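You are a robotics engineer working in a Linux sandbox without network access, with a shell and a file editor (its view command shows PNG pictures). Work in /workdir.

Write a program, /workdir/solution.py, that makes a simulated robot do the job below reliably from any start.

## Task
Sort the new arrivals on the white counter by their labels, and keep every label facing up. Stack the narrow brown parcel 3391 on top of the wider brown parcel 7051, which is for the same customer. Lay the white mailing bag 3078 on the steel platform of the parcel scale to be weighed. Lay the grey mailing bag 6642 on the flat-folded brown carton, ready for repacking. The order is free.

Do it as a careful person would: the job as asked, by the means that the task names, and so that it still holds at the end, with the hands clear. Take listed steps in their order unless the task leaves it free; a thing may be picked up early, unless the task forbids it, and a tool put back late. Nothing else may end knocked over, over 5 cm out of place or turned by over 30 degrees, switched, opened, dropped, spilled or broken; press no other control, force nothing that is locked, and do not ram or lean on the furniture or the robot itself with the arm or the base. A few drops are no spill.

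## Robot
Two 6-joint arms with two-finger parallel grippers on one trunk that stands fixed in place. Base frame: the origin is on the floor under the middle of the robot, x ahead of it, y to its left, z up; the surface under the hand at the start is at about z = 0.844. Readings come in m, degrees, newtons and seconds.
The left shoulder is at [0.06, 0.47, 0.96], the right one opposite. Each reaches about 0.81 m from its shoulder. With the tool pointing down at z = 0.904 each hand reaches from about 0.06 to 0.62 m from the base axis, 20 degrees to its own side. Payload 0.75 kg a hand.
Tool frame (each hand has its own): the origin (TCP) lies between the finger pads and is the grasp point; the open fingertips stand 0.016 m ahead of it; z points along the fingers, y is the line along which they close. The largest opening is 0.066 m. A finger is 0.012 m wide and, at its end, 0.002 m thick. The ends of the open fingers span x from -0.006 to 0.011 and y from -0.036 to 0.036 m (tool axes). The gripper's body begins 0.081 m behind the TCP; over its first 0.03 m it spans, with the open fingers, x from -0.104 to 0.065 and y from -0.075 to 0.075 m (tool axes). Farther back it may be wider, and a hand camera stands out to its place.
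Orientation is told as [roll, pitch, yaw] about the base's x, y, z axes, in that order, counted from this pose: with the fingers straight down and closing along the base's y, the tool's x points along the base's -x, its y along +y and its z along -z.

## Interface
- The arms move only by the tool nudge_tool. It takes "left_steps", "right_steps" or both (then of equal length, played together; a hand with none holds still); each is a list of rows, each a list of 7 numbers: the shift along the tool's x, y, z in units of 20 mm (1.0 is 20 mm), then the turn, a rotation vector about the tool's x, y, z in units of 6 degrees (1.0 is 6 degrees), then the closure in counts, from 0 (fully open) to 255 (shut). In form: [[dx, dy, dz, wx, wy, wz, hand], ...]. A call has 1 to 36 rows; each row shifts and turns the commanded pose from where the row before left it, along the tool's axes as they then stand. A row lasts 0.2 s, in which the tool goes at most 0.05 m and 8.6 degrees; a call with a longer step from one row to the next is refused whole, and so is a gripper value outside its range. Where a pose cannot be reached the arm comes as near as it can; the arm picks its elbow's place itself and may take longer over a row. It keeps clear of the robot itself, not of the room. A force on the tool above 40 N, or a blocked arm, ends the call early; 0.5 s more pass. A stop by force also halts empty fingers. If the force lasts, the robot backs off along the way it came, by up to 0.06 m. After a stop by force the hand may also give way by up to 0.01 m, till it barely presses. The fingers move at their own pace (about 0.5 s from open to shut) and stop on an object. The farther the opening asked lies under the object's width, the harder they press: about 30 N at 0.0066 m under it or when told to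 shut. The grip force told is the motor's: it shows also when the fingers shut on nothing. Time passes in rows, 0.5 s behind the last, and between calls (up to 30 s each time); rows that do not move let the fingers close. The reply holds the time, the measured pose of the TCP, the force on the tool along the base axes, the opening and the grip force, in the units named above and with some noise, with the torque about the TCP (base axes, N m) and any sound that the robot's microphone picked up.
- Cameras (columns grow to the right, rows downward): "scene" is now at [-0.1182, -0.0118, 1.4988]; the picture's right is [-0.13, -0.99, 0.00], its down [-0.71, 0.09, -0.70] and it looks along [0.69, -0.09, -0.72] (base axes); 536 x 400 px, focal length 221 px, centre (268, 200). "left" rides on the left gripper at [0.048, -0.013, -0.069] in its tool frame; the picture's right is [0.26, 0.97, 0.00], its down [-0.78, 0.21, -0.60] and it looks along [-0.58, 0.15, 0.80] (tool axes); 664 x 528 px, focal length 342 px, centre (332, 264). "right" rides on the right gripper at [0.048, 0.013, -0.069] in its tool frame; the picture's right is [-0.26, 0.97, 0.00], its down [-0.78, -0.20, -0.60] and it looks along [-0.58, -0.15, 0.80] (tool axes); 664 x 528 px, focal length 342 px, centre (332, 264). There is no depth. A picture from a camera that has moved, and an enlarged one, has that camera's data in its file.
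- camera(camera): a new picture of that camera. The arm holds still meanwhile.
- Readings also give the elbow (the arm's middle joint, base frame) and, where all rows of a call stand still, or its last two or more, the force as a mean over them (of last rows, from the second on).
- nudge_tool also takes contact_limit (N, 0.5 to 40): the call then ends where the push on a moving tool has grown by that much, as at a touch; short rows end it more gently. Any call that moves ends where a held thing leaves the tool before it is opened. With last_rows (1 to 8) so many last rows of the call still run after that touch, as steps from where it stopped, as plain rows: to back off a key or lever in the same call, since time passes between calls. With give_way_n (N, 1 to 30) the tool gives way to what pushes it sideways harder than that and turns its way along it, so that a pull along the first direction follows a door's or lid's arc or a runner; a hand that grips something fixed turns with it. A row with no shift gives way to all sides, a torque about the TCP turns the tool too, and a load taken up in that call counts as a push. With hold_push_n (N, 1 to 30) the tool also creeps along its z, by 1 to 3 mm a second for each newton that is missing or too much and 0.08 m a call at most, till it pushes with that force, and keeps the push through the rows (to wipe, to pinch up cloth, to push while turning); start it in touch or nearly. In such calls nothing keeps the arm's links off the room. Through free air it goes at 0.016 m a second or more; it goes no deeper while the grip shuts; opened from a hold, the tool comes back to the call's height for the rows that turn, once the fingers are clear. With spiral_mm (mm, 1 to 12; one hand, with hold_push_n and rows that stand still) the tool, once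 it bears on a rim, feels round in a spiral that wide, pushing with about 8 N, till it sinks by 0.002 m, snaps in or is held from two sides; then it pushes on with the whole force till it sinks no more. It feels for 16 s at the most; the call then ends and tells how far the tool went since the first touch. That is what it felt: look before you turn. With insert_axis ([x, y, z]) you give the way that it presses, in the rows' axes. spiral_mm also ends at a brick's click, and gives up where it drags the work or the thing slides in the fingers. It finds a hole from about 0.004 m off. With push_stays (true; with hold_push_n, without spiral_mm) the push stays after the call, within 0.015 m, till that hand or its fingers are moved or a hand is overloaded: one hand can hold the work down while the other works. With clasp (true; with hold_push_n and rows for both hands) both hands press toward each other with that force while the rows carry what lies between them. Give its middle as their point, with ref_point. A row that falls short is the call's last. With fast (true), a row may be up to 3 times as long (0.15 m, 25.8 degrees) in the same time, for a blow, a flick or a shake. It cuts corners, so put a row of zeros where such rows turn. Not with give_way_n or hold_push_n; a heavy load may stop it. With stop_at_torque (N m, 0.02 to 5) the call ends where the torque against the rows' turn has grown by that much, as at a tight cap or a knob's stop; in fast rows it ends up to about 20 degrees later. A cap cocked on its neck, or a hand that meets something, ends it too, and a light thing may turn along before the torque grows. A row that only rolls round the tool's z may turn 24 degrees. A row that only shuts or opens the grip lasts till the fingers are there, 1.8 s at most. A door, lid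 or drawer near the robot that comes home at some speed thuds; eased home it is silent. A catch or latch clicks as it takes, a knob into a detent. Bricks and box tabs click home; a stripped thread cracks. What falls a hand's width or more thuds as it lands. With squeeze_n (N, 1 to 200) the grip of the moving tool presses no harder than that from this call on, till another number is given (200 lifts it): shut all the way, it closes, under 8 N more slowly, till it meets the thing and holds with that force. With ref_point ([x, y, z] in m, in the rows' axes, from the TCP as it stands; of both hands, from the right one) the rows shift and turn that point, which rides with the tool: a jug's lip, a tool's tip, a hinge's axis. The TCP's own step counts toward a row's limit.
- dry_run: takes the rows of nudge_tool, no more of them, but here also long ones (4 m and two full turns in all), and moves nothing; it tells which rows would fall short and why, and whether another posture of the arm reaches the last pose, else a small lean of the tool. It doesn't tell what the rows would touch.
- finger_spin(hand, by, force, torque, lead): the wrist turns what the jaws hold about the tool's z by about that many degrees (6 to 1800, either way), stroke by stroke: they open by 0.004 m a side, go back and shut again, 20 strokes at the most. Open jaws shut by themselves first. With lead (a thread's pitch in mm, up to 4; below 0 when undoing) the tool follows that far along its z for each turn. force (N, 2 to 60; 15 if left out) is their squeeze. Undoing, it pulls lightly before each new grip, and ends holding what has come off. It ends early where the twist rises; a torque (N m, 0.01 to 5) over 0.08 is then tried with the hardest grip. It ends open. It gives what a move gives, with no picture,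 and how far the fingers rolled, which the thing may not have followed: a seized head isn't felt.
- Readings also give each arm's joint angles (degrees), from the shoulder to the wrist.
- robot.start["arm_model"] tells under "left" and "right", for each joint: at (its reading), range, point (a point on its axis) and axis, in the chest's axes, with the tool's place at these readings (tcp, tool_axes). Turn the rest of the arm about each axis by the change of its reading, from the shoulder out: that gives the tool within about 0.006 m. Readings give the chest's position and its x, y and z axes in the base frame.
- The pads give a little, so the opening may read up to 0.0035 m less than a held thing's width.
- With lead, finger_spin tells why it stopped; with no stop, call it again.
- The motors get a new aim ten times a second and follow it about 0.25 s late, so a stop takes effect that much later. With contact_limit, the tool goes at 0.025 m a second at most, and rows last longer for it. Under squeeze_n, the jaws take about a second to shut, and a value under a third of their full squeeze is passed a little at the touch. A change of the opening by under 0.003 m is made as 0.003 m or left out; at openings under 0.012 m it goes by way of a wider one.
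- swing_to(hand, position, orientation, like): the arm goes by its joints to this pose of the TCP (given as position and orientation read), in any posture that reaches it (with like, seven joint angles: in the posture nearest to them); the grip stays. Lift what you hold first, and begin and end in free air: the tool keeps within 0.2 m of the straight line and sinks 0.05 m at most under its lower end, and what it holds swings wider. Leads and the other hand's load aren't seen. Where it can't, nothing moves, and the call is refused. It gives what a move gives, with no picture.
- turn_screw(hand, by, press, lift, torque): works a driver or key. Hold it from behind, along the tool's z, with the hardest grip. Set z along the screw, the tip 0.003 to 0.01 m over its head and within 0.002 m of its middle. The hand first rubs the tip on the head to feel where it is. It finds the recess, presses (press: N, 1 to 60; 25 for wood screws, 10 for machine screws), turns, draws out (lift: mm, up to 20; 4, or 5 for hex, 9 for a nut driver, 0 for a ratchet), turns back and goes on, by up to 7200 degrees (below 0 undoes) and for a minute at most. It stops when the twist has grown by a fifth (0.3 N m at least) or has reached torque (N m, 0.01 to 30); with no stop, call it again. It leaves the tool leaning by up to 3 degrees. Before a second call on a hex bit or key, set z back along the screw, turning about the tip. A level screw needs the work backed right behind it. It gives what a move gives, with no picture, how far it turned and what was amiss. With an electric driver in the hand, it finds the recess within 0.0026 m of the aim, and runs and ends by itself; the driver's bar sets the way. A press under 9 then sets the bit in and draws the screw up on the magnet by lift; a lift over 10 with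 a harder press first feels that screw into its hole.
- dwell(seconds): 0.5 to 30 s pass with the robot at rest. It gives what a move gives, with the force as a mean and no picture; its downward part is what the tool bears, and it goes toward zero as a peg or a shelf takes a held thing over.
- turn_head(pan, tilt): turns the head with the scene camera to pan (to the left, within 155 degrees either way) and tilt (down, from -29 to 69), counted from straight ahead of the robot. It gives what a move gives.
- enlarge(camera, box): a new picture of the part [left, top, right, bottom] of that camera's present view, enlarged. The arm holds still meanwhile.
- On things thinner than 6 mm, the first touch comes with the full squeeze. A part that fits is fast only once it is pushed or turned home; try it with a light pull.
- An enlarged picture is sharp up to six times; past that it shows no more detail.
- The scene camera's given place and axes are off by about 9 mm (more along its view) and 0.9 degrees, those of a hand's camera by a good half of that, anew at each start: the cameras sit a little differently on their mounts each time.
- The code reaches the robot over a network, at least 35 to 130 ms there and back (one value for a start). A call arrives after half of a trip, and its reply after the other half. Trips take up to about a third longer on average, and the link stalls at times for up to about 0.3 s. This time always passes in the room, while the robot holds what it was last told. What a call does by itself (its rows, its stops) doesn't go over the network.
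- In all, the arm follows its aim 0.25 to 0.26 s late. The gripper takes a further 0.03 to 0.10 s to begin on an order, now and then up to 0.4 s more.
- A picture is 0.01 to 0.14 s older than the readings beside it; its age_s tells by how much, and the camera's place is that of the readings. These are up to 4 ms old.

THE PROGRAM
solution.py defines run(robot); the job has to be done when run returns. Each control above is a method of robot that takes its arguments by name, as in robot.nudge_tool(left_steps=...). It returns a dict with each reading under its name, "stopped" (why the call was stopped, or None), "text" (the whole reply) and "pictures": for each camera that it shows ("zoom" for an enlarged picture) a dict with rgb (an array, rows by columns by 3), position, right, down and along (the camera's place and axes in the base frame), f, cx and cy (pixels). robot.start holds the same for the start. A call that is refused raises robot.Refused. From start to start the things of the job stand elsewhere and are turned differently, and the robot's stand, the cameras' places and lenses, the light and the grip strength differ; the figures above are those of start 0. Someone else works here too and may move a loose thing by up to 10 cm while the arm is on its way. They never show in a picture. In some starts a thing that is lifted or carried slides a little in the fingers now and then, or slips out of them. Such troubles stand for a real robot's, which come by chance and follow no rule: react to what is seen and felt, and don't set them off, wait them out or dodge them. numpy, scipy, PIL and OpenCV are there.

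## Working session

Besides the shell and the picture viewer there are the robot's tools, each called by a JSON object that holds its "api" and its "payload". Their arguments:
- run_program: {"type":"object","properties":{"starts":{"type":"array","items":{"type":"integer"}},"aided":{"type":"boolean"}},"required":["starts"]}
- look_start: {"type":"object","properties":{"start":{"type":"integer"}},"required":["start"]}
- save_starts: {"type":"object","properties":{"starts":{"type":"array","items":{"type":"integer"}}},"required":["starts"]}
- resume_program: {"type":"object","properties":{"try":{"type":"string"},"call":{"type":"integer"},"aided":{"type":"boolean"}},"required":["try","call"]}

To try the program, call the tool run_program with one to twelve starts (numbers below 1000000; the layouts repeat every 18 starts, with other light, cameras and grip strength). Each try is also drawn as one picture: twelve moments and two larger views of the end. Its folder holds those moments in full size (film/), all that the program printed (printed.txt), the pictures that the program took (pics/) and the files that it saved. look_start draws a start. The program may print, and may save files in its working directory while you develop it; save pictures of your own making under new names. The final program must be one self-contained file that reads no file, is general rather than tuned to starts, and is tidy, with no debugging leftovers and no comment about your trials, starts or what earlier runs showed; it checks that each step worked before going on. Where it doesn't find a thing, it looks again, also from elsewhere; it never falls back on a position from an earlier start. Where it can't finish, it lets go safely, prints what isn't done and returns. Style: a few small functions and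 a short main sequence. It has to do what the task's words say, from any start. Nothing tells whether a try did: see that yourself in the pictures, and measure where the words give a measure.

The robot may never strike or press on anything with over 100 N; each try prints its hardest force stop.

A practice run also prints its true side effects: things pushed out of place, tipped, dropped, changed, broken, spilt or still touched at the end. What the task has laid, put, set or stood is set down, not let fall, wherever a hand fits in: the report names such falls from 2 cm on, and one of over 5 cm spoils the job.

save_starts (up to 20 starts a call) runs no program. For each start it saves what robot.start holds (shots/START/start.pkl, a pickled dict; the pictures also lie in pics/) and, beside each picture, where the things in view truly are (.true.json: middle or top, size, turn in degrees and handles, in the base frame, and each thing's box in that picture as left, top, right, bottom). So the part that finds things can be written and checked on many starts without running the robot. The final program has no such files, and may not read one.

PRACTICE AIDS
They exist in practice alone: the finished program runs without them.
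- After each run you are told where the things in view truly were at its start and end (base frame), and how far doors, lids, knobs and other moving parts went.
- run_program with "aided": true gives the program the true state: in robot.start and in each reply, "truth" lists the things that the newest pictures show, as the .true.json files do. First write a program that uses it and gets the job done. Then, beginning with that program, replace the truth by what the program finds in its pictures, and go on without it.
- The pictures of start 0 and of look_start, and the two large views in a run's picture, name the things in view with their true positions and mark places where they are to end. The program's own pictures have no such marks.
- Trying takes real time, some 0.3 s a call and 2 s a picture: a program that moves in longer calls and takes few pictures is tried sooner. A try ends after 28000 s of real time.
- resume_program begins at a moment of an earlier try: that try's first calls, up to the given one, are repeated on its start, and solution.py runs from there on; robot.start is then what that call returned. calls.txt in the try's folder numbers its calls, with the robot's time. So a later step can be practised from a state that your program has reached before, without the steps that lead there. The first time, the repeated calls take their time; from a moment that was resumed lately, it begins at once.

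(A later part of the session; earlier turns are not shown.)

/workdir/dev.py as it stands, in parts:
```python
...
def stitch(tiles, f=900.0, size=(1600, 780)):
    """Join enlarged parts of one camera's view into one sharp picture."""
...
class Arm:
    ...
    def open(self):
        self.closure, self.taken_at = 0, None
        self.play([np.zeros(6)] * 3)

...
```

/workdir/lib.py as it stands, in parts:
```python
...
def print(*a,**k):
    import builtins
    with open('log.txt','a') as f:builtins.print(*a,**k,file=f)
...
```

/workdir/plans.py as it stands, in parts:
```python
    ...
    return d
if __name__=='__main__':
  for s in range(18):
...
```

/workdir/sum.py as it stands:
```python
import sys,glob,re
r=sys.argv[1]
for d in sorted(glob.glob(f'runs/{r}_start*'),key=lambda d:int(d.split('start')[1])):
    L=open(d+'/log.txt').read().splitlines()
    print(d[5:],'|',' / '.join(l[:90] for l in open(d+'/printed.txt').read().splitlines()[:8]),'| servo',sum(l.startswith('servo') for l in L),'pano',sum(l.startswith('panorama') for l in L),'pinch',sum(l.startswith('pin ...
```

```bash
cd /workdir && python3 sum.py 023 && for f in runs/023_*/log.txt; do echo -n "$f: "; grep -o 'gap [0-9.]* [0-9.]*' $f | awk '{s=($2<0.03)?1:0; if(s&&!p){printf " | "; n=0} if(s&&(n==0||n==1||n==3)){printf "%s/%s ",$2,$3} n++; p=s}'; echo; done; grep -E 'THING (white|grey|platform)|^pinch' runs/023_start{3,9,17}/log.txt | cut -c6-120; ls runs/023_start9/film
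```

```text
023_start1 | All sorted. | servo 3 pano 4 pinch 2 maxF 37
023_start3 | Looking again: stopped in row 3 (left hand): the held thing left the tool; the commanded p / All sorted. | servo 4 pano 5 pinch 3 maxF 33
023_start7 | All sorted. | servo 3 pano 4 pinch 2 maxF 35
023_start9 | All sorted. | servo 5 pano 6 pinch 3 maxF 32
023_start15 | All sorted. | servo 3 pano 4 pinch 2 maxF 34
023_start17 | All sorted. | servo 4 pano 5 pinch 3 maxF 33
runs/023_start1/log.txt:  | 0.0035/32.7 0.0031/33.0 0.0027/32.3  | 0.0027/33.0 0.0027/32.9 0.0026/32.6 
runs/023_start15/log.txt:  | 0.0032/33.5 0.0034/32.9 0.0025/33.4  | 0.0013/17.0 0.0013/17.1 0.0013/17.8 
runs/023_start17/log.txt:  | 0.0029/34.0 0.0026/33.7 0.0024/32.9  | 0.0027/32.9 0.002/33.4 0.0024/33.0  | 0.0082/9.9 0.0071/6.7 0.0071/6.1 
runs/023_start3/log.txt:  | 0.0029/32.8 0.0029/33.2 0.0/26.2  | 0.007/7.0 0.007/7.2 0.001/31.9  | 0.0035/33.1 0.0032/33.7 0.0029/33.0 
runs/023_start7/log.txt:  | 0.0037/33.1 0.0035/32.8 0.0033/32.6  | 0.0022/33.2 0.0021/33.5 0.0015/33.3 
runs/023_start9/log.txt:  | 0.0065/12.2 0.0061/11.4 0.0034/27.3  | 0.0031/8.9 0.0024/7.7 0.0024/8.1  | 0.0017/7.6 0.0017/7.5 0.0014/6.9 
023_start3/log.txt:THING platform [0.3933, 0.3808, 0.888] 89.7994
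023_start3/log.txt:THING white [0.618, 0.346, 0.869] 90.0
023_start3/log.txt:THING grey [0.6369, -0.1858, 0.869] 92.4895
023_start3/log.txt:THING platform [0.3936, 0.3773, 0.888] 89.7836
023_start3/log.txt:THING white [0.618, 0.342, 0.869] 90.0
023_start3/log.txt:THING grey [0.6375, -0.1895, 0.869] 93.5764
023_start3/log.txt:pinch -90.0 (np.float64(0.0), np.float64(-89.99999999999999), 0)
023_start3/log.txt:THING platform [0.3937, 0.3772, 0.888] 89.7978
023_start3/log.txt:THING white [0.6931, 0.4283, 0.869] 103.707
023_start3/log.txt:THING grey [0.6372, -0.1895, 0.869] 93.1799
023_start3/log.txt:pinch -76.293 (np.float64(1.4511209829986527), np.float64(-66.29300975799559), 45)
023_start3/log.txt:THING platform [0.3936, 0.3773, 0.888] 89.809
023_start3/log.txt:THING white [0.3626, 0.3662, 0.913] 153.435
023_start3/log.txt:THING grey [0.6375, -0.1895, 0.869] 93.1799
023_start3/log.txt:pinch 93.1799 (np.float64(1.1834855023693591), np.float64(83.17988419532776), 39)
023_start3/log.txt:THING platform [0.3938, 0.377, 0.888] 89.8133
023_start3/log.txt:THING white [0.3653, 0.3693, 0.913] 143.9726
023_start3/log.txt:THING grey [0.4473, -0.3121, 0.869] 161.565
023_start9/log.txt:THING platform [0.3948, 0.2782, 0.888] 88.6698
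023_start9/log.txt:THING white [0.618, 0.24, 0.869] 90.0
023_start9/log.txt:THING grey [0.6268, -0.2914, 0.869] 92.0454
023_start9/log.txt:THING platform [0.4032, 0.2802, 0.888] 88.6529
023_start9/log.txt:THING white [0.626, 0.241, 0.869] 90.0
023_start9/log.txt:THING grey [0.6348, -0.2893, 0.869] 92.0454
023_start9/log.txt:pinch -90.0 (np.float64(0.5159063725265085), np.float64(-89.99999999999999), 30)
023_start9/log.txt:THING platform [0.4032, 0.2803, 0.888] 88.687
023_start9/log.txt:THING white [0.4536, 0.3028, 0.913] 3.9452
023_start9/log.txt:THING grey [0.6348, -0.2893, 0.869] 92.0454
023_start9/log.txt:pinch 3.9452 (np.float64(0.0), np.float64(3.945196866989143), 0)
023_start9/log.txt:THING platform [0.4031, 0.2803, 0.888] 88.682
023_start9/log.txt:THING white [0.3922, 0.2879, 0.913] 136.2189
023_start9/log.txt:THING grey [0.6348, -0.2893, 0.869] 92.0454
023_start9/log.txt:pinch 92.0454 (np.float64(0.8845559959479672), np.float64(92.04544305801393), 27)
023_start9/log.txt:THING platform [0.4031, 0.2803, 0.888] 88.6804
023_start9/log.txt:THING white [0.3922, 0.2879, 0.913] 136.2189
023_start9/log.txt:THING grey [0.4193, -0.3463, 0.869] 165.5297
023_start17/log.txt:THING platform [0.4641, 0.2843, 0.888] 89.731
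023_start17/log.txt:THING white [0.686, 0.249, 0.869] 90.0
023_start17/log.txt:THING grey [0.706, -0.278, 0.869] 90.0
023_start17/log.txt:THING platform [0.4517, 0.2773, 0.888] 89.7131
023_start17/log.txt:THING white [0.673, 0.243, 0.869] 90.0
023_start17/log.txt:THING grey [0.6938, -0.2843, 0.869] 92.1211
023_start17/log.txt:pinch -90.0 (np.float64(1.65), np.float64(-69.99999999999999), 39)
023_start17/log.txt:THING platform [0.4517, 0.2774, 0.888] 89.7308
023_start17/log.txt:THING white [0.4926, 0.3135, 0.913] 10.7843
023_start17/log.txt:THING grey [0.693, -0.283, 0.869] 90.0
023_start17/log.txt:pinch 90.0 (np.float64(2.07602902696385), np.float64(70.00000000000001), 45)
023_start17/log.txt:THING platform [0.4514, 0.2781, 0.888] 89.7279
023_start17/log.txt:THING white [0.4934, 0.3152, 0.913] 11.5601
023_start17/log.txt:THING grey [0.5236, -0.4557, 0.869] 173.0888
023_start17/log.txt:pinch 11.5601 (np.float64(0.0), np.float64(11.56013488769531), 0)
023_start17/log.txt:THING platform [0.4516, 0.2776, 0.888] 89.7222
023_start17/log.txt:THING white [0.4423, 0.2805, 0.913] 120.6507
023_start17/log.txt:THING grey [0.5154, -0.4535, 0.869] 169.3803
00_0s.png
01_17s.png
02_33s.png
03_50s.png
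04_66s.png
05_86s.png
06_108s.png
07_123s.png
08_150s.png
09_167s.png
10_201s.png
11_213s.png
```

```bash
cd /workdir && cat vis0.py | head -20; ls runs/023_start9/pics | tail -16; cat runs/023_start9/pics/$(ls runs/023_start9/pics | grep zoom.json | tail -1)
```

```text
import pickle,numpy as np,cv2
def proj(p,P):
    d=np.asarray(P)-p['position'];z=d@p['along']
    return np.stack([p['cx']+p['f']*(d@p['right'])/z,p['cy']+p['f']*(d@p['down'])/z],-1)
def rect(p,c,yaw,z,L=0.11,W=0.06,res=0.00025):
    a=np.radians(yaw);u=np.array([np.cos(a),np.sin(a),0]);v=np.array([-np.sin(a),np.cos(a),0])
    s,t=np.meshgrid(np.arange(-L,L,res),np.arange(W,-W,-res))
    P=np.array([c[0],c[1],z])+s[...,None]*u+t[...,None]*v
    uv=proj(p,P).astype(np.float32)
    return cv2.remap(p['rgb'],uv[...,0],uv[...,1],cv2.INTER_CUBIC)
def pic(r):return list(r['pictures'].values())[0]
190_zoom.json
190_zoom.png
192_scene.json
192_scene.png
193_zoom.json
193_zoom.png
194_zoom.json
194_zoom.png
195_zoom.json
195_zoom.png
196_zoom.json
196_zoom.png
197_zoom.json
197_zoom.png
198_zoom.json
198_zoom.png
{"position": [-0.1213, 0.0313, 1.5015], "right": [0.3433, -0.9392, 0.0], "down": [-0.6532, -0.2388, -0.7186], "along": [0.6749, 0.2467, -0.6955], "f": 953.5, "cx": -236.1, "cy": 12.2, "age_s": 0.104}
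```

```bash
cd /workdir && cat > fin.py <<'EOF'
"""python3 fin.py RUN [out]: last straight-ahead panorama of each start, cropped"""
import sys,glob,json,numpy as np,cv2
import dev
def load(f):
    j=json.load(open(f[:-4]+'.json')); j['rgb']=cv2.imread(f); return j
def panos(d):
    fs=sorted(glob.glob(d+'/pics/*.png'),key=lambda f:int(f.split('/')[-1].split('_')[0])); out=[]
    for i,f in enumerate(fs):
        if f.endswith('scene.png') and i+6<len(fs)+0 and all(g.endswith('zoom.png') for g in fs[i+1:i+7]):
            T=[load(g) for g in fs[i+1:i+7]]
            if abs(T[0]['along'][1])<0.1: out.append(T)
    return out
if __name__=='__main__':
    ims=[]
    for d in sorted(glob.glob(f'runs/{sys.argv[1]}_start*'),key=lambda d:int(d.split('start')[1])):
        if len(sys.argv)>2 and d.split('start')[1] not in sys.argv[2:]: continue
        p=dev.stitch(panos(d)[-1]); im=p['rgb'][100:700,100:1500]
        im=cv2.resize(im,None,fx=0.68,fy=0.68,interpolation=cv2.INTER_AREA)
        cv2.putText(im,d[5:],(5,20),0,0.7,(0,0,255),2); ims.append(im)
    if len(ims)%2: ims.append(ims[0]*0)
    cv2.imwrite('v/fin.png',np.vstack([np.hstack(ims[i:i+2]) for i in range(0,len(ims),2)]))
EOF
python3 fin.py 023
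```

```text
(no output)
```

View /workdir/v/fin.png

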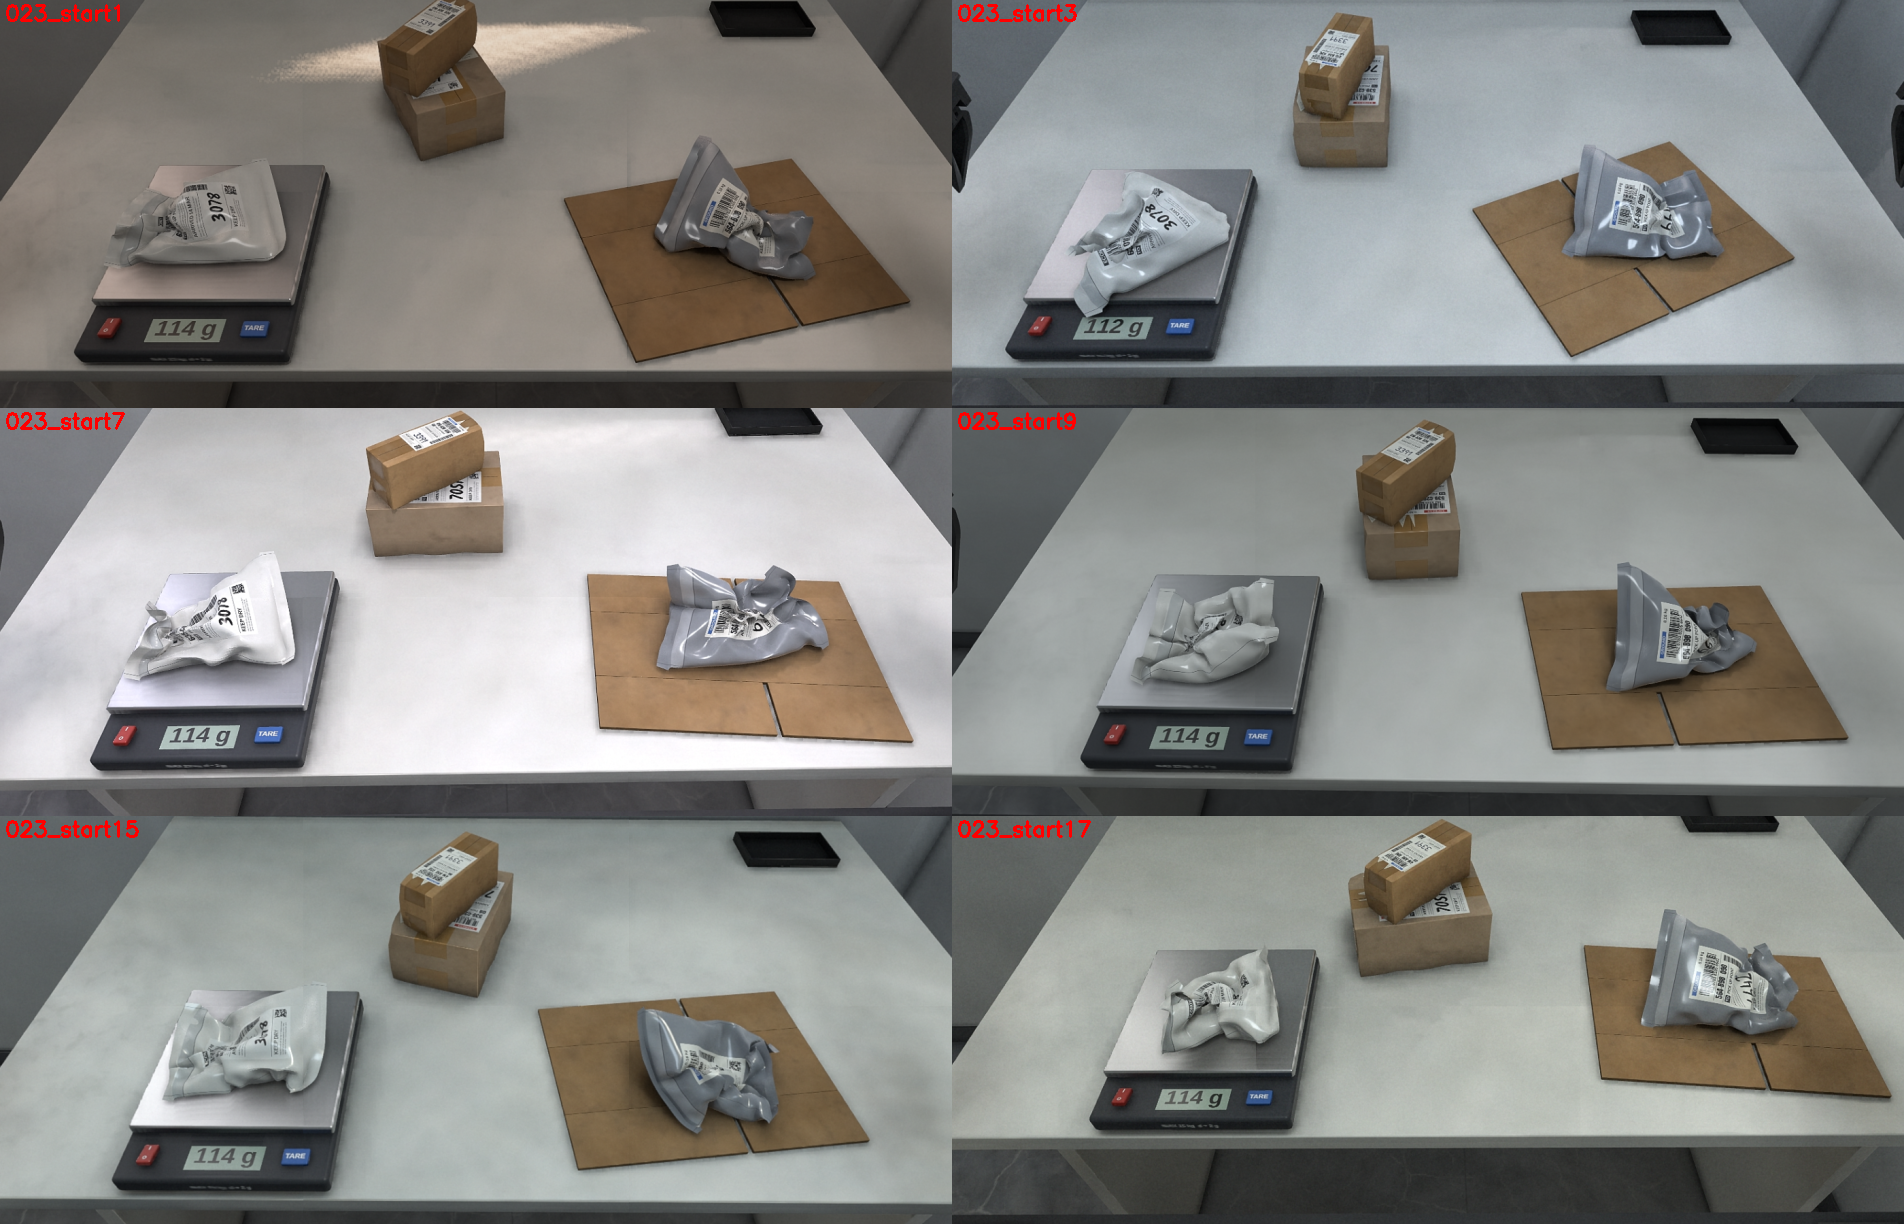

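```bash
cd /workdir && grep -n -B1 -A3 'squeeze' runs/023_start9/calls.txt | cut -c1-170 | head -40; grep -n -A4 -E 'gap 0.0(031|017|065) ' runs/023_start9/log.txt | cut -c1-150 | head -30
```

```text
104:  l 84.3 aim [0.626, 0.299, 0.853] err [4.9, -4.8, 11.8] [-1.9, -1.0, 0.2] F [18.5, -0.7, 12.1] gap 0.0065 12.2 q [7, 54, 0, 47, 32, 76, -90]  
105-  l 85.9 aim [0.6236, 0.2913, 0.909] err [-1.2, -0.6, -24.4] [-0.7, 2.2, -0.1] F [17.3, -2.4, -5.0] gap 0.0061 11.4 q [8, 54, 0, 43, 31, 82, -86] 
106-  l 89.1 aim [0.6226, 0.2598, 1.098] err [6.9, 1.7, -24.7] [-0.4, 2.8, 0.0] F [17.5, -2.8, 1.8] gap 0.0037 27.7 q [12, 35, 0, 43, 26, 76, -84]  
107-  l 92.1 aim [0.4032, 0.2902, 1.073] err [6.8, 1.4, -7.8] [-0.5, 0.8, 0.0] F [14.7, -3.6, 1.8] gap 0.0034 27.3 q [12, 0, 0, 94, 30, 81, -81]  
108-glance [0.0016, 0.0021, 0.0071]
--
111:  l 93.8 aim [0.4032, 0.2902, 1.018] err [1.4, 1.4, 2.3] [-0.8, -0.0, -0.0] F [4.4, 0.8, 4.4] gap 0.0031 26.9 q [12, 0, 0, 103, 32, 72, -86]  
112-  l 95.0 aim [0.4032, 0.3065, 0.988] err [-0.3, -0.7, 4.8] [-1.0, -0.4, -0.3] F [1.2, -0.8, 5.2] gap 0.0027 27.0 q [10, 1, 0, 108, 33, 69, -92]  
113:  l 96.4 aim [0.4032, 0.3202, 0.953] err [1.7, -1.7, 4.7] [-1.1, -0.5, -0.3] F [0.9, -0.7, 5.8] gap 0.0031 27.7 q [8, 3, 0, 112, 34, 64, -98]  
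114-  l 97.6 aim [0.4032, 0.328, 0.918] err [2.5, -3.8, 8.2] [-1.4, -0.8, -0.0] F [2.1, -0.8, 8.5] gap 0.002 27.4 q [7, 6, 0, 115, 37, 60, -103]  
115-  l 98.4 aim [0.4032, 0.328, 0.914] err [3.0, -3.5, 8.0] [-1.5, -0.9, -0.0] F [2.3, 0.2, 8.7] gap 0.002 27.5 q [7, 6, 0, 116, 37, 59, -104]  
116-  l 99.2 aim [0.4032, 0.328, 0.91] err [2.9, -3.5, 9.8] [-1.5, -0.9, 0.1] F [3.3, 0.7, 9.8] gap 0.002 28.0 q [7, 6, 0, 116, 37, 58, -104]  
117-  l 100.0 aim [0.4032, 0.328, 0.906] err [4.1, -4.0, 10.8] [-1.7, -1.0, 0.3] F [2.5, 1.4, 12.9] gap 0.0024 26.7 q [7, 7, 0, 116, 38, 58, -104]  
--
150:  l 134.7 aim [0.4337, 0.3014, 0.901] err [5.1, -2.9, 10.5] [-1.7, -1.3, 0.2] F [4.2, -1.9, 14.2] gap 0.0031 8.9 q [24, 15, 0, 99, 1, 64, 28]  
151-  l 136.3 aim [0.4369, 0.3016, 0.953] err [-1.5, -1.2, -13.5] [-0.3, 1.7, 0.2] F [-0.2, -1.1, -8.9] gap 0.0024 7.7 q [24, 14, 0, 94, 1, 73, 28]  
152-  l 139.0 aim [0.4497, 0.3025, 1.098] err [1.4, 2.0, -15.6] [0.0, 2.3, 0.1] F [2.3, 0.0, -7.5] gap 0.0024 7.4 q [28, -1, 0, 90, -11, 71, 34]  
153-  l 140.6 aim [0.4071, 0.2806, 1.073] err [1.1, 2.3, 0.8] [-0.6, -0.2, 0.1] F [-12.8, 6.7, -8.6] gap 0.0024 8.1 q [28, 7, 0, 79, 0, 94, 32]  
154-glance [0.0015, 0.0021, 0.0073]
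--
198:  r 180.3 aim [0.6313, -0.3468, 0.853] err [4.2, 5.1, 15.2] [1.7, -1.3, -0.2] F [-1.0, -1.0, 11.1] gap 0.0017 7.6 q [3, 54, 0, 44, 29, 81, -93]  
199:  r 181.9 aim [0.6233, -0.3394, 0.909] err [-2.1, -0.0, -26.4] [0.7, 2.9, -0.4] F [-0.5, -0.6, -8.7] gap 0.0017 7.5 q [4, 53, 0, 43, 28, 86, -90] 
200-  r 184.7 aim [0.6298, -0.3069, 1.06] err [2.5, -1.3, -27.6] [0.3, 3.5, 0.0] F [16.0, 1.0, -1.7] gap 0.0014 7.7 q [8, 34, 0, 52, 26, 72, -93]  
201-  r 188.0 aim [0.3908, -0.3332, 1.035] err [3.7, -0.1, -6.9] [0.6, 1.0, 0.1] F [15.0, 2.5, 0.0] gap 0.0014 6.9 q [7, -2, 0, 103, 28, 79, -90]  
202-glance [0.0015, 0.0021, 0.0073]
203-find_box 0.36 0.85 [0.3957, -0.3234, 0.8504, 0.0, 0.0, 92.221] 0.7222
```

```bash
cd /workdir && grep -n -E ' 1(7[5-9]|8[0-5])\.[0-9]' runs/023_start9/calls.txt | cut -c1-200 | head -20; head -5 runs/023_start9/calls.txt
cat > p14.py <<'EOF'
import numpy as np
def run(robot):
    def go(name,rows,**k):
        r=robot.nudge_tool(right_steps=rows,**k); print(name,r['time_s'],r['right_finger_gap'],r['right_gripper_force'],r['stopped'])
    z=lambda c:[0,0,0,0,0,0,c]
    print(robot.start['right_finger_gap'],robot.start['right_gripper_force'])
    r=robot.dwell(seconds=3);print('dwell',r['right_finger_gap'],r['right_gripper_force'])
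    go('rows',[z(255)]*5)
    go('sq200',[z(255)]*2,squeeze_n=200)
    go('lift',[[0,0,-0.25,0,0,0,255]]*4+[z(255)]*5)
    go('sq20',[z(255)]*2,squeeze_n=20)
    go('sq200',[z(255)]*2,squeeze_n=200)
    go('254',[z(254)]*2)
    go('255',[z(255)]*2)
    go('240',[z(240)]*1)
    go('255',[z(255)]*2)
EOF
cp p14.py solution.py
```

```text
141:141 180.3 s nudge_tool
142:142 181.9 s nudge_tool
143:143 184.7 s nudge_tool
1 3.2 s nudge_tool
2 6.4 s nudge_tool
3 7.6 s turn_head
4 7.7 s camera
5 7.8 s enlarge
```

{"api": "resume_program", "payload": {"try": "023_start9", "call": 141}}

```text
start 9: the program ran to its end; ended at 197 s after 10 calls; force stops 0; side effects: mailer is still touched; picture: runs/024_start9/film.png
truly, at the start (base frame, m): parcel middle [0.395, 0.002, 0.881], turned -148.0 degrees; parcel middle [0.649, 0.04, 0.891], turned 95.0 degrees; mailing bag middle [0.624, 0.248, 0.854]; scale platform top [0.399, 0.28, 0.888], turned -90.0 degrees; mailing bag middle [0.638, -0.282, 0.855]; flat-folded carton middle [0.4, -0.317, 0.847], turned 93.0 degrees; scale tare key middle [0.254, 0.2, 0.877], slid to -0.0 (shut 0.0, open 0.002); parcel scale middle [0.37, 0.28, 0.866], turned -90.0 degrees; scale power switch middle [0.255, 0.365, 0.879], turned to 12.0 degrees (shut -12.0, open 12.0)
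truly, at the end (base frame, m): parcel middle [0.643, 0.038, 0.976], turned -124.0 degrees; parcel middle [0.649, 0.04, 0.891], turned 95.0 degrees; mailing bag middle [0.376, 0.272, 0.916]; mailing bag middle [0.64, -0.292, 0.864]; flat-folded carton middle [0.4, -0.317, 0.847], turned 93.0 degrees; scale power switch middle [0.255, 0.365, 0.879], turned to 12.0 degrees (shut -12.0, open 12.0); parcel scale middle [0.37, 0.28, 0.866], turned -90.0 degrees; scale tare key middle [0.254, 0.2, 0.877], slid to -0.0 (shut 0.0, open 0.002); pen tray middle [0.95, -0.6, 0.854], turned -90.0 degrees
truly, parts that move: scale tare key slides from 0 (shut) to 2 (open) mm: -0 at the start, -0 to -0 on the way, -0 at the end; scale power switch turns from -12 (shut) to 12 (open) degrees: 12 at the start, 12 to 12 on the way, 12 at the end
0.0017 7.2
dwell 0.0017 7.7
rows 185.5 0.0017 7.8 None
sq200 186.5 0.0017 8.6 None
lift 188.9 0.0017 7.9 None
sq20 189.9 0.0003 27.1 None
sq200 190.9 0.0003 27.1 None
254 191.9 0.0003 27.0 None
255 193.0 0.0003 27.1 None
240 195.2 0.0031 0.3 None
255 196.5 0.001 27.0 None
```

```bash
cd /workdir && cp dev.py solution.py; for f in p9.py p10.py p12.py p13.py; do echo "== $f"; cat $f; done; grep -h RES runs/01[2-6]_*/log.txt | cut -c1-150 | head -70
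```

```text
== p9.py
def edge(arm,c,g,half,inn,out,tilt,name,sq=200):
    gap=inn+out
    e=np.array([c[0]-half-out+gap/2,c[1],0.86])
    R=pinching_axes(arm.side,e+0.03*UP,90)
    e=e-R[:,2]*0.016-UP*0.016
    T=lambda a:turned(0,-a,0)@R
    arm.closure=cnt(gap)
    arm.move(e+0.12*UP,R);arm.go(e+0.06*UP,tolerance=0.003);arm.move(e-0.004*UP,step=0.01)
    arm.grip(255,sq)
    arm.move(e+0.06*UP+0.01*X,T(tilt*0.25),0.015)
    arm.move(np.array([e[0]+0.03,e[1],g[2]+0.22]),T(tilt),0.015);res(arm,c+0.1*UP,name+' lifted',130)
    arm.move(g+0.21*UP+(0.04-0.0008*tilt)*X,step=0.02);res(arm,g+0.1*UP,name+' carried',130)
    arm.move(g+0.14*UP+(0.03-0.0008*tilt)*X,step=0.012)
    arm.move(g+0.08*UP-0.045*X,T(tilt*0.6),step=0.012)
    arm.move(g+0.025*UP-0.07*X,T(tilt*0.35),step=0.012)
    arm.grip(cnt(0.04))
    arm.move(arm.aim-0.02*X+0.02*UP,step=0.01);arm.move(arm.aim+0.1*UP);arm.park()
    res(arm,g,name+' end')
def end(arm,c,g,half,inn,out,tilt,name,sq=200):
    gap=inn+out;s=1 if arm.side=='left' else -1
    e=np.array([c[0],c[1]+s*(half+out-gap/2),0.86])
    R=pinching_axes(arm.side,e+0.03*UP,0)
    e=e-R[:,2]*0.016-UP*0.016
    T=lambda a:turned(-s*a,0,0)@R
    arm.closure=cnt(gap)
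    arm.move(e+0.12*UP,R);arm.go(e+0.06*UP,tolerance=0.003);arm.move(e-0.004*UP,step=0.01)
    arm.grip(255,sq)
    arm.move(e+0.06*UP-0.01*s*Y,T(tilt*0.25),0.015)
    arm.move(np.array([e[0],e[1]-0.06*s,g[2]+0.27]),T(tilt),0.015);res(arm,c+0.1*UP,name+' lifted',130)
    arm.move(g+0.26*UP-s*(0.05-0.001*tilt)*Y,step=0.02);res(arm,g+0.1*UP,name+' carried',130)
    arm.move(g+0.19*UP-s*(0.04-0.001*tilt)*Y,step=0.012)
    arm.move(g+0.1*UP+s*0.06*Y,T(tilt*0.6),step=0.012)
    arm.move(g+0.025*UP+s*(half-0.012)*Y,T(tilt*0.35),step=0.012)
    arm.grip(cnt(0.04))
    arm.move(arm.aim+s*0.02*Y+0.02*UP,step=0.01);arm.move(arm.aim+0.1*UP);arm.park()
    res(arm,g,name+' end')
def run(robot):
    k,jobs=setup(robot)
    for arm,c,t,half,hl in jobs:
      try:
        if k==396:edge(arm,c,t,half,0.032,0.008,30,'E t30')
        if k==392:edge(arm,c,t,half,0.032,0.008,60,'E t60')
        if k==412:edge(arm,c,t,half,0.036,0.008,60,'E t60 sq12',12)
        if k==400:end(arm,c,t,hl,0.034,0.012,60,'END t60')
      except Setback as w:
        log('RES',w);arm.grip(0);arm.move(arm.aim+0.1*UP);arm.park()
== p10.py
def end(arm,c,g,half,inn,out,tilt,land,push,name,sq=200):
    gap=inn+out;s=1 if arm.side=='left' else -1
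    e=np.array([c[0],c[1]+s*(half+out-gap/2),0.86])
    R=pinching_axes(arm.side,e+0.03*UP,0)
    e=e-R[:,2]*0.016-UP*0.016
    T=lambda a:turned(-s*a,0,0)@R
    L=2*half-0.025
    arm.closure=cnt(gap)
    arm.move(e+0.12*UP,R);arm.move(e+0.06*UP,step=0.015);arm.move(e-0.006*UP,step=0.01)
    arm.grip(255,sq)
    arm.move(e+0.06*UP-0.01*s*Y,T(tilt*0.4),0.015)
    arm.move(np.array([e[0],e[1]-0.08*s,g[2]+L+0.06]),T(tilt),0.015)
    foot=g-s*land*Y-0.01*X
    arm.move(foot+(L+0.04)*UP+s*0.03*Y,step=0.02);res(arm,g+0.1*UP,name+' carried',130)
    for a in (12,25,40,55,70):
        arm.move(foot+L*(np.cos(np.radians(a))*UP+s*np.sin(np.radians(a))*Y)+0.005*UP,T(tilt-(tilt-30)*a/80),step=0.012)
        if a==40:res(arm,g+0.05*UP,name+' 40',130)
    arm.move(foot+0.022*UP+s*L*Y,T(30),step=0.012)
    if push:arm.move(arm.aim-s*push*Y,step=0.008)
    arm.grip(cnt(0.03))
    arm.move(arm.aim-0.04*arm.aim_axes[:,2],step=0.01);arm.move(arm.aim+0.1*UP);arm.park()
    res(arm,g,name+' end')
def run(robot):
    k,jobs=setup(robot)
    for arm,c,t,half,hl in jobs:
      try:
        if k==396:end(arm,c,t,hl,0.034,0.012,60,0.085,0,'A t60')
        if k==392:end(arm,c,t,hl,0.034,0.012,40,0.085,0,'A t40')
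        if k==412:end(arm,c,t,hl,0.034,0.012,60,0.04,0.05,'B t60')
        if k==400:end(arm,c,t,hl,0.046,0.012,60,0.07,0.02,'C 46')
        if k==427:end(arm,c,t,hl,0.024,0.022,60,0.07,0.02,'C 24')
        if k==417:end(arm,c,t,hl,0.034,0.012,60,0.07,0.02,'C sq12',12)
      except Setback as w:
        log('RES',w);arm.grip(0);arm.move(arm.aim+0.1*UP);arm.park()
== p12.py
def pinch(arm,c,g,dx,dy,name,back=0.0):
    s=1 if arm.side=='left' else -1
    off=np.array([dx,s*dy,0])
    e=np.array([c[0],c[1],0.86])+off
    R=pinching_axes(arm.side,e+0.02*UP,90)
    lean=round(np.degrees(np.arccos(-R[2,2])))
    tip=R[:,2]*0.016*[1,1,0];e=e-tip
    arm.closure=0
    arm.move(e+0.12*UP,R);arm.move(e+0.05*UP,step=0.015);arm.move(e+0.008*UP,step=0.01);arm.touch_down(COUNTER-0.012,0.012)
    arm.grip(255)
    arm.move(e+0.06*UP,step=0.015)
    Rc=turned(0,-25,0)@leaning(-90*s,max(lean,back))
    arm.move(np.array([e[0],e[1]-s*0.02,g[2]+0.21]),Rc,step=0.02)
    Rc=leaning(-90*s,max(lean,back))
    arm.move(g+off-tip+0.19*UP-s*0.02*Y,Rc,step=0.025);res(arm,g+0.07*UP,name+f' lean {lean} carried',130)
    arm.move(g+off-tip+0.11*UP-s*0.02*Y,step=0.012)
    arm.move(g+off-tip+0.035*UP,R,step=0.012);arm.touch_down(g[2]-0.02,0.008)
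    arm.grip(0)
    arm.move(arm.aim+0.1*UP);arm.park();res(arm,g,name+' laid')
def run(robot):
    k,jobs=setup(robot)
    for arm,c,t,half,hl in jobs:
      try:
        if k==396:pinch(arm,c,t,-0.005,0.05,'50')
        if k==392:pinch(arm,c,t,-0.005,0.065,'65')
        if k==412:pinch(arm,c,t,-0.005,0.08,'80')
        if k==400:pinch(arm,c,t,-0.005,0.05,'50 b35',35)
        if k==427:pinch(arm,c,t,-0.005,0.065,'65 b35',35)
        if k==417:pinch(arm,c,t,-0.005,0.08,'80 b35',35)
      except Setback as w:
        log('RES',w);arm.grip(0);arm.move(arm.aim+0.1*UP);arm.park()
== p13.py
def pinch(arm,c,g,dy,sweep,press,deep,name):
    s=1 if arm.side=='left' else -1
    off=np.array([-0.005,s*dy,0])
    e=np.array([c[0],c[1],0.86])+off
    R=pinching_axes(arm.side,e+0.01*UP,90)
    lean=round(np.degrees(np.arccos(-R[2,2])))
    tip=R[:,2]*0.016*[1,1,0];e=e-tip
    arm.closure=0
    arm.move(e+0.12*UP,R);arm.move(e+0.05*UP,step=0.015);arm.move(e+0.008*UP,step=0.01);arm.touch_down(COUNTER-0.012,deep)
    arm.grip(255)
    arm.move(e+0.05*UP-s*0.008*Y,step=0.012)
    arm.move(np.array([e[0],e[1]-s*0.04,g[2]+0.2]),turned(0,-25,0)@R,step=0.015)
    f=g+off-tip-s*0.008*Y
    arm.move(f+0.17*UP-s*sweep*Y,R,step=0.02);res(arm,g+0.07*UP,name+f' lean {lean} carried',130)
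    for h in (0.13,0.1,0.065,0.03):
        arm.move(f+h*UP-s*sweep*(h/0.13)**2*Y,step=0.012)
    arm.touch_down(g[2]-0.02,press)
    arm.grip(0)
    arm.move(arm.aim+0.1*UP);arm.park();res(arm,g,name+' laid')
def run(robot):
    k,jobs=setup(robot)
    for arm,c,t,half,hl in jobs:
      try:
        if k==396:pinch(arm,c,t,0.05,0.05,0.008,0.008,'s50 p8')
        if k==392:pinch(arm,c,t,0.05,0.05,0.012,0.008,'s50 p12')
        if k==412:pinch(arm,c,t,0.05,0.03,0.008,0.008,'s30 p8')
        if k==400:pinch(arm,c,t,0.05,0.07,0.008,0.012,'s70 p8')
        if k==427:pinch(arm,c,t,0.05,0.05,0.008,0.012,'s50 p8')
        if k==417:pinch(arm,c,t,0.05,0.05,0.012,0.012,'s50 p12')
      except Setback as w:
        log('RES',w);arm.grip(0);arm.move(arm.aim+0.1*UP);arm.park()
RES left P 66-0 pressed off [ 0.001 -0.001 -0.034] top -0.016 area 0.0321 gap 0.066
RES left P 66-0 shut off [ 0.007 -0.001 -0.023] top 0.024 area 0.0185 gap 0.0025
RES left P 66-0 lifted off [-0.029  0.004  0.058] top 0.12 area 0.0148 gap 0.0027
RES left P 66-0 carried off [0.013 0.001 0.061] top 0.123 area 0.0144 gap 0.0029
RES left P 66-0 down off [0.013 0.001 0.024] top 0.073 area 0.0171 gap 0.0029
RES left P 66-0 end off [ 0.012 -0.001  0.023] top 0.073 area 0.0206 gap 0.066
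RES right P 66-0 pressed off [ 0.    -0.002 -0.033] top -0.009 area 0.0372 gap 0.0658
RES right P 66-0 shut off [ 0.008 -0.004 -0.024] top 0.019 area 0.0255 gap 0.0031
RES right P 66-0 lifted off [-0.024 -0.01   0.019] top 0.066 area 0.0203 gap 0.0029
RES right P 66-0 carried off [ 0.016 -0.006  0.06 ] top 0.108 area 0.0195 gap 0.0025
RES right P 66-0 down off [ 0.017 -0.006  0.028] top 0.08 area 0.0208 gap 0.0025
RES right P 66-0 end off [ 0.012 -0.002  0.026] top 0.064 area 0.022 gap 0.066
RES left END pressed off [-0.001  0.001 -0.016] top 0.002 area 0.0342 gap 0.0437
RES left END shut off [ 0.     0.024 -0.01 ] top 0.014 area 0.0284 gap 0.0018
RES left END lifted off [-0.032  0.007 -0.02 ] top 0.075 area 0.012 gap 0.0021
RES left END carried off [ 0.076 -0.071 -0.023] top 0.055 area 0.0074 gap 0.0021
RES left END down off [0.079 0.031 0.033] top 0.124 area 0.0077 gap 0.0021
RES left END end off [0.103 0.023 0.033] top 0.1 area 0.0032 gap 0.0497
RES right END pressed off [ 0.    -0.002 -0.014] top 0.007 area 0.0394 gap 0.0439
RES right END shut off [ 0.003 -0.016 -0.013] top 0.012 area 0.0347 gap 0.0013
RES right END lifted off [-0.017 -0.003 -0.029] top 0.079 area 0.0185 gap 0.0013
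RES right END carried off [ 0.075  0.06  -0.002] top 0.119 area 0.0114 gap 0.0008
RES right END down off [ 0.073 -0.044  0.023] top 0.06 area 0.0287 gap 0.0013
RES right END end off [ 0.069 -0.043  0.027] top 0.07 area 0.0279 gap 0.0502
RES left P 66-25 pressed off [ 0.002 -0.002 -0.035] top -0.014 area 0.0317 gap 0.066
RES left P 66-25 shut off [ 0.014 -0.01  -0.031] top 0.003 area 0.0281 gap 0.0246
RES left P 66-25 lifted off [ 0.003 -0.005 -0.06 ] top -0.03 area 0.028 gap 0.0241
RES left P 66-25 carried off [ 0.228 -0.036 -0.068] top -0.038 area 0.028 gap 0.0241
RES left P 66-25 down off [ 0.228 -0.036 -0.028] top 0.002 area 0.028 gap 0.0248
RES left P 66-25 end off [ 0.228 -0.036 -0.028] top 0.002 area 0.028 gap 0.066
RES right P 66-25 pressed off [ 0.001 -0.002 -0.033] top -0.009 area 0.037 gap 0.0659
RES right P 66-25 shut off [ 0.004 -0.004 -0.027] top 0.013 area 0.0312 gap 0.0243
RES right P 66-25 lifted off [-0.008 -0.009 -0.054] top -0.01 area 0.032 gap 0.0235
RES right P 66-25 carried off [ 0.238  0.082 -0.024] top 0.02 area 0.032 gap 0.0235
RES right P 66-25 down off [0.238 0.082 0.016] top 0.06 area 0.032 gap 0.0235
RES right P 66-25 end off [0.238 0.082 0.016] top 0.06 area 0.032 gap 0.066
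RES left P 22 shut off [ 0.012 -0.003 -0.035] top -0.015 area 0.033 gap 0.0
RES left P 22 carried off [ 0.233 -0.032 -0.073] top -0.055 area 0.0336 gap 0.0
RES left P 22 end off [ 0.233 -0.032 -0.033] top -0.015 area 0.0336 gap 0.032
RES right P 22 shut off [ 0.003 -0.001 -0.033] top -0.01 area 0.0375 gap 0.0
RES right P 22 carried off [ 0.242  0.097 -0.033] top -0.011 area 0.0381 gap 0.0
RES right P 22 end off [0.242 0.097 0.007] top 0.029 area 0.0381 gap 0.032
RES left E 20 shut off [-0.009  0.002  0.003] top 0.026 area 0.0329 gap 0.0104
RES left E 20 carried off [0.    0.001 0.026] top 0.062 area 0.0223 gap 0.0104
RES left E 20 end off [-0.008  0.     0.021] top 0.059 area 0.0224 gap 0.0406
RES right E 20 shut off [-0.005  0.001  0.001] top 0.022 area 0.0395 gap 0.0
RES right E 20 carried off [0.206 0.047 0.006] top 0.028 area 0.0397 gap 0.0
RES right E 20 end off [0.206 0.047 0.006] top 0.028 area 0.0397 gap 0.04
RES left Py 30 near shut off [ 0.051  0.004 -0.028] top 0.01 area 0.0299 gap 0.0013
RES left Py 30 near carried off [ 0.209 -0.022 -0.064] top -0.025 area 0.0286 gap 0.0
RES left Py 30 near end off [ 0.209 -0.022 -0.024] top 0.015 area 0.0286 gap 0.04
RES right Py 30 near shut off [ 0.048  0.004 -0.033] top -0.007 area 0.0391 gap 0.0
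RES right Py 30 near carried off [ 0.204  0.033 -0.035] top -0.021 area 0.0398 gap 0.0
RES right Py 30 near end off [0.204 0.033 0.005] top 0.019 area 0.0398 gap 0.04
RES left Px 28 near shut off [ 0.054  0.    -0.031] top -0.002 area 0.032 gap 0.0146
RES left Px 28 near carried off [-0.03  -0.003 -0.002] top 0.048 area 0.0214 gap 0.0006
RES left Px 28 near end off [-0.04  -0.012  0.019] top 0.064 area 0.0235 gap 0.0378
RES right Px 28 near shut off [ 0.059 -0.007 -0.027] top 0.025 area 0.0357 gap 0.0112
RES right Px 28 near carried off [-0.019  0.018  0.007] top 0.08 area 0.0212 gap 0.009
RES right Px 28 near end off [-0.005  0.018  0.032] top 0.096 area 0.0262 gap 0.0376
RES left P 34 shut off [ 0.017 -0.012 -0.035] top -0.018 area 0.033 gap 0.0
RES left P 34 carried off [ 0.231 -0.038 -0.073] top -0.056 area 0.0333 gap 0.0
RES left P 34 end off [ 0.231 -0.038 -0.033] top -0.016 area 0.0333 gap 0.0444
RES right P 34 shut off [ 0.002 -0.003 -0.028] top 0.013 area 0.0307 gap 0.0007
RES right P 34 carried off [0.046 0.015 0.014] top 0.075 area 0.0118 gap 0.0007
RES right P 34 end off [0.058 0.019 0.04 ] top 0.104 area 0.0122 gap 0.0443
RES left E 12 shut off [-0.009  0.005  0.005] top 0.027 area 0.0335 gap 0.0
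RES left E 12 carried off [ 0.218 -0.027 -0.034] top -0.02 area 0.0345 gap 0.0
RES left E 12 end off [ 0.218 -0.027 -0.034] top -0.02 area 0.0345 gap 0.0401
RES right E 12 shut off [ 0.    -0.002  0.004] top 0.024 area 0.0391 gap 0.0
```

```bash
cd /workdir && awk '/^pinch/{p++} p==1' runs/023_start3/log.txt | grep -v 'patch\|find_box' | cut -c1-200 | sed -n 8,22p; python3 - <<'EOF'
import fin,dev,cv2,numpy as np
P=fin.panos('runs/023_start3')
ims=[dev.stitch(p)['rgb'][120:680,120:820] for p in P[1:4]]
cv2.imwrite('v/m.png',cv2.resize(np.hstack(ims),None,fx=.8,fy=.8))
EOF
```

```text
  l 78.2 aim [0.618, 0.392, 0.861] err [2.0, -1.9, 4.2] [-1.1, -0.1, 0.4] F [3.7, -0.7, 6.2] gap 0.0659 0.1 q [8, 50, 0, 48, 1, 82, -82]  
  l 79.0 aim [0.618, 0.392, 0.857] err [2.6, -1.1, 5.5] [-0.9, -0.3, 0.1] F [19.7, -3.1, 12.0] gap 0.0659 0.1 q [8, 50, 0, 48, 1, 81, -82]  
  l 79.7 aim [0.618, 0.392, 0.853] err [3.7, -1.1, 9.7] [-0.9, -0.6, 0.1] F [12.3, 0.2, 13.4] gap 0.0659 0.0 q [8, 50, 0, 48, 1, 81, -82]  
  l 80.5 aim [0.618, 0.392, 0.849] err [5.0, -1.3, 13.9] [-0.9, -1.1, 0.1] F [22.2, -2.6, 15.7] gap 0.0659 0.0 q [8, 50, 0, 49, 1, 80, -82]  
  l 83.4 aim [0.618, 0.392, 0.849] err [4.8, -2.5, 13.7] [-0.7, -1.4, 0.1] F [-3.5, 0.5, 16.2] gap 0.0029 32.8 q [8, 50, 0, 49, 0, 80, -82]  
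  l 85.2 aim [0.616, 0.3843, 0.909] err [-1.4, 1.3, -15.9] [-0.2, 1.5, 0.4] F [-12.4, 2.5, -6.5] gap 0.0029 33.2 q [8, 49, 0, 44, 0, 88, -81]  
  l 88.3 aim [0.6167, 0.3523, 1.098] err [3.7, 0.2, -25.9] [-0.0, 3.1, 0.1] F [11.0, -1.9, -1.8] gap 0.0 34.4 q [14, 32, 0, 44, -5, 83, -77]  
glance [-0.0242, -0.0036, 0.0262]
  l 90.1 aim [0.3936, 0.3793, 1.073] err [177.7, -20.6, 5.5] [-0.3, -17.8, 0.1] F [3.8, -1.6, 2.4] gap 0.0 26.2 q [14, 22, 0, 58, -4, 83, -76] stopped in row 3 (left hand): the held thing left the too
SETBACK stopped in row 3 (left hand): the held thing left the tool; the commanded pose is now the measured one
  l 91.7 aim [0.5713, 0.3587, 1.0785] err [0.0, 0.2, 0.0] [0.1, 0.0, 0.0] F [6.3, -2.0, 3.5] gap 0.0659 0.1 q [14, 22, 0, 58, -4, 83, -76]  
  l 92.4 aim [0.5713, 0.3587, 1.0785] err [0.0, 0.2, 0.0] [0.1, 0.0, 0.0] F [5.8, -1.4, 4.7] gap 0.0659 0.1 q [14, 22, 0, 58, -4, 83, -76]  
  r 93.5 aim [0.27, -0.47, 1.12] err [1.5, -3.5, -2.9] [1.1, 0.3, -0.1] F [-1.0, 0.7, -3.8] gap 0.0659 0.0 q [-2, -27, 0, 105, 1, 102, -2]  
  r 94.3 aim [0.27, -0.47, 1.12] err [1.5, -3.5, -2.9] [1.1, 0.3, -0.1] F [-1.5, 1.4, -2.8] gap 0.0659 0.1 q [-2, -27, 0, 105, 1, 102, -2]  
  l 98.3 aim [0.27, 0.47, 1.12] err [1.1, -1.7, -0.1] [-0.1, -0.8, -0.3] F [9.8, -1.2, 5.7] gap 0.0659 0.0 q [0, -27, 0, 105, 0, 102, 0]  
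```

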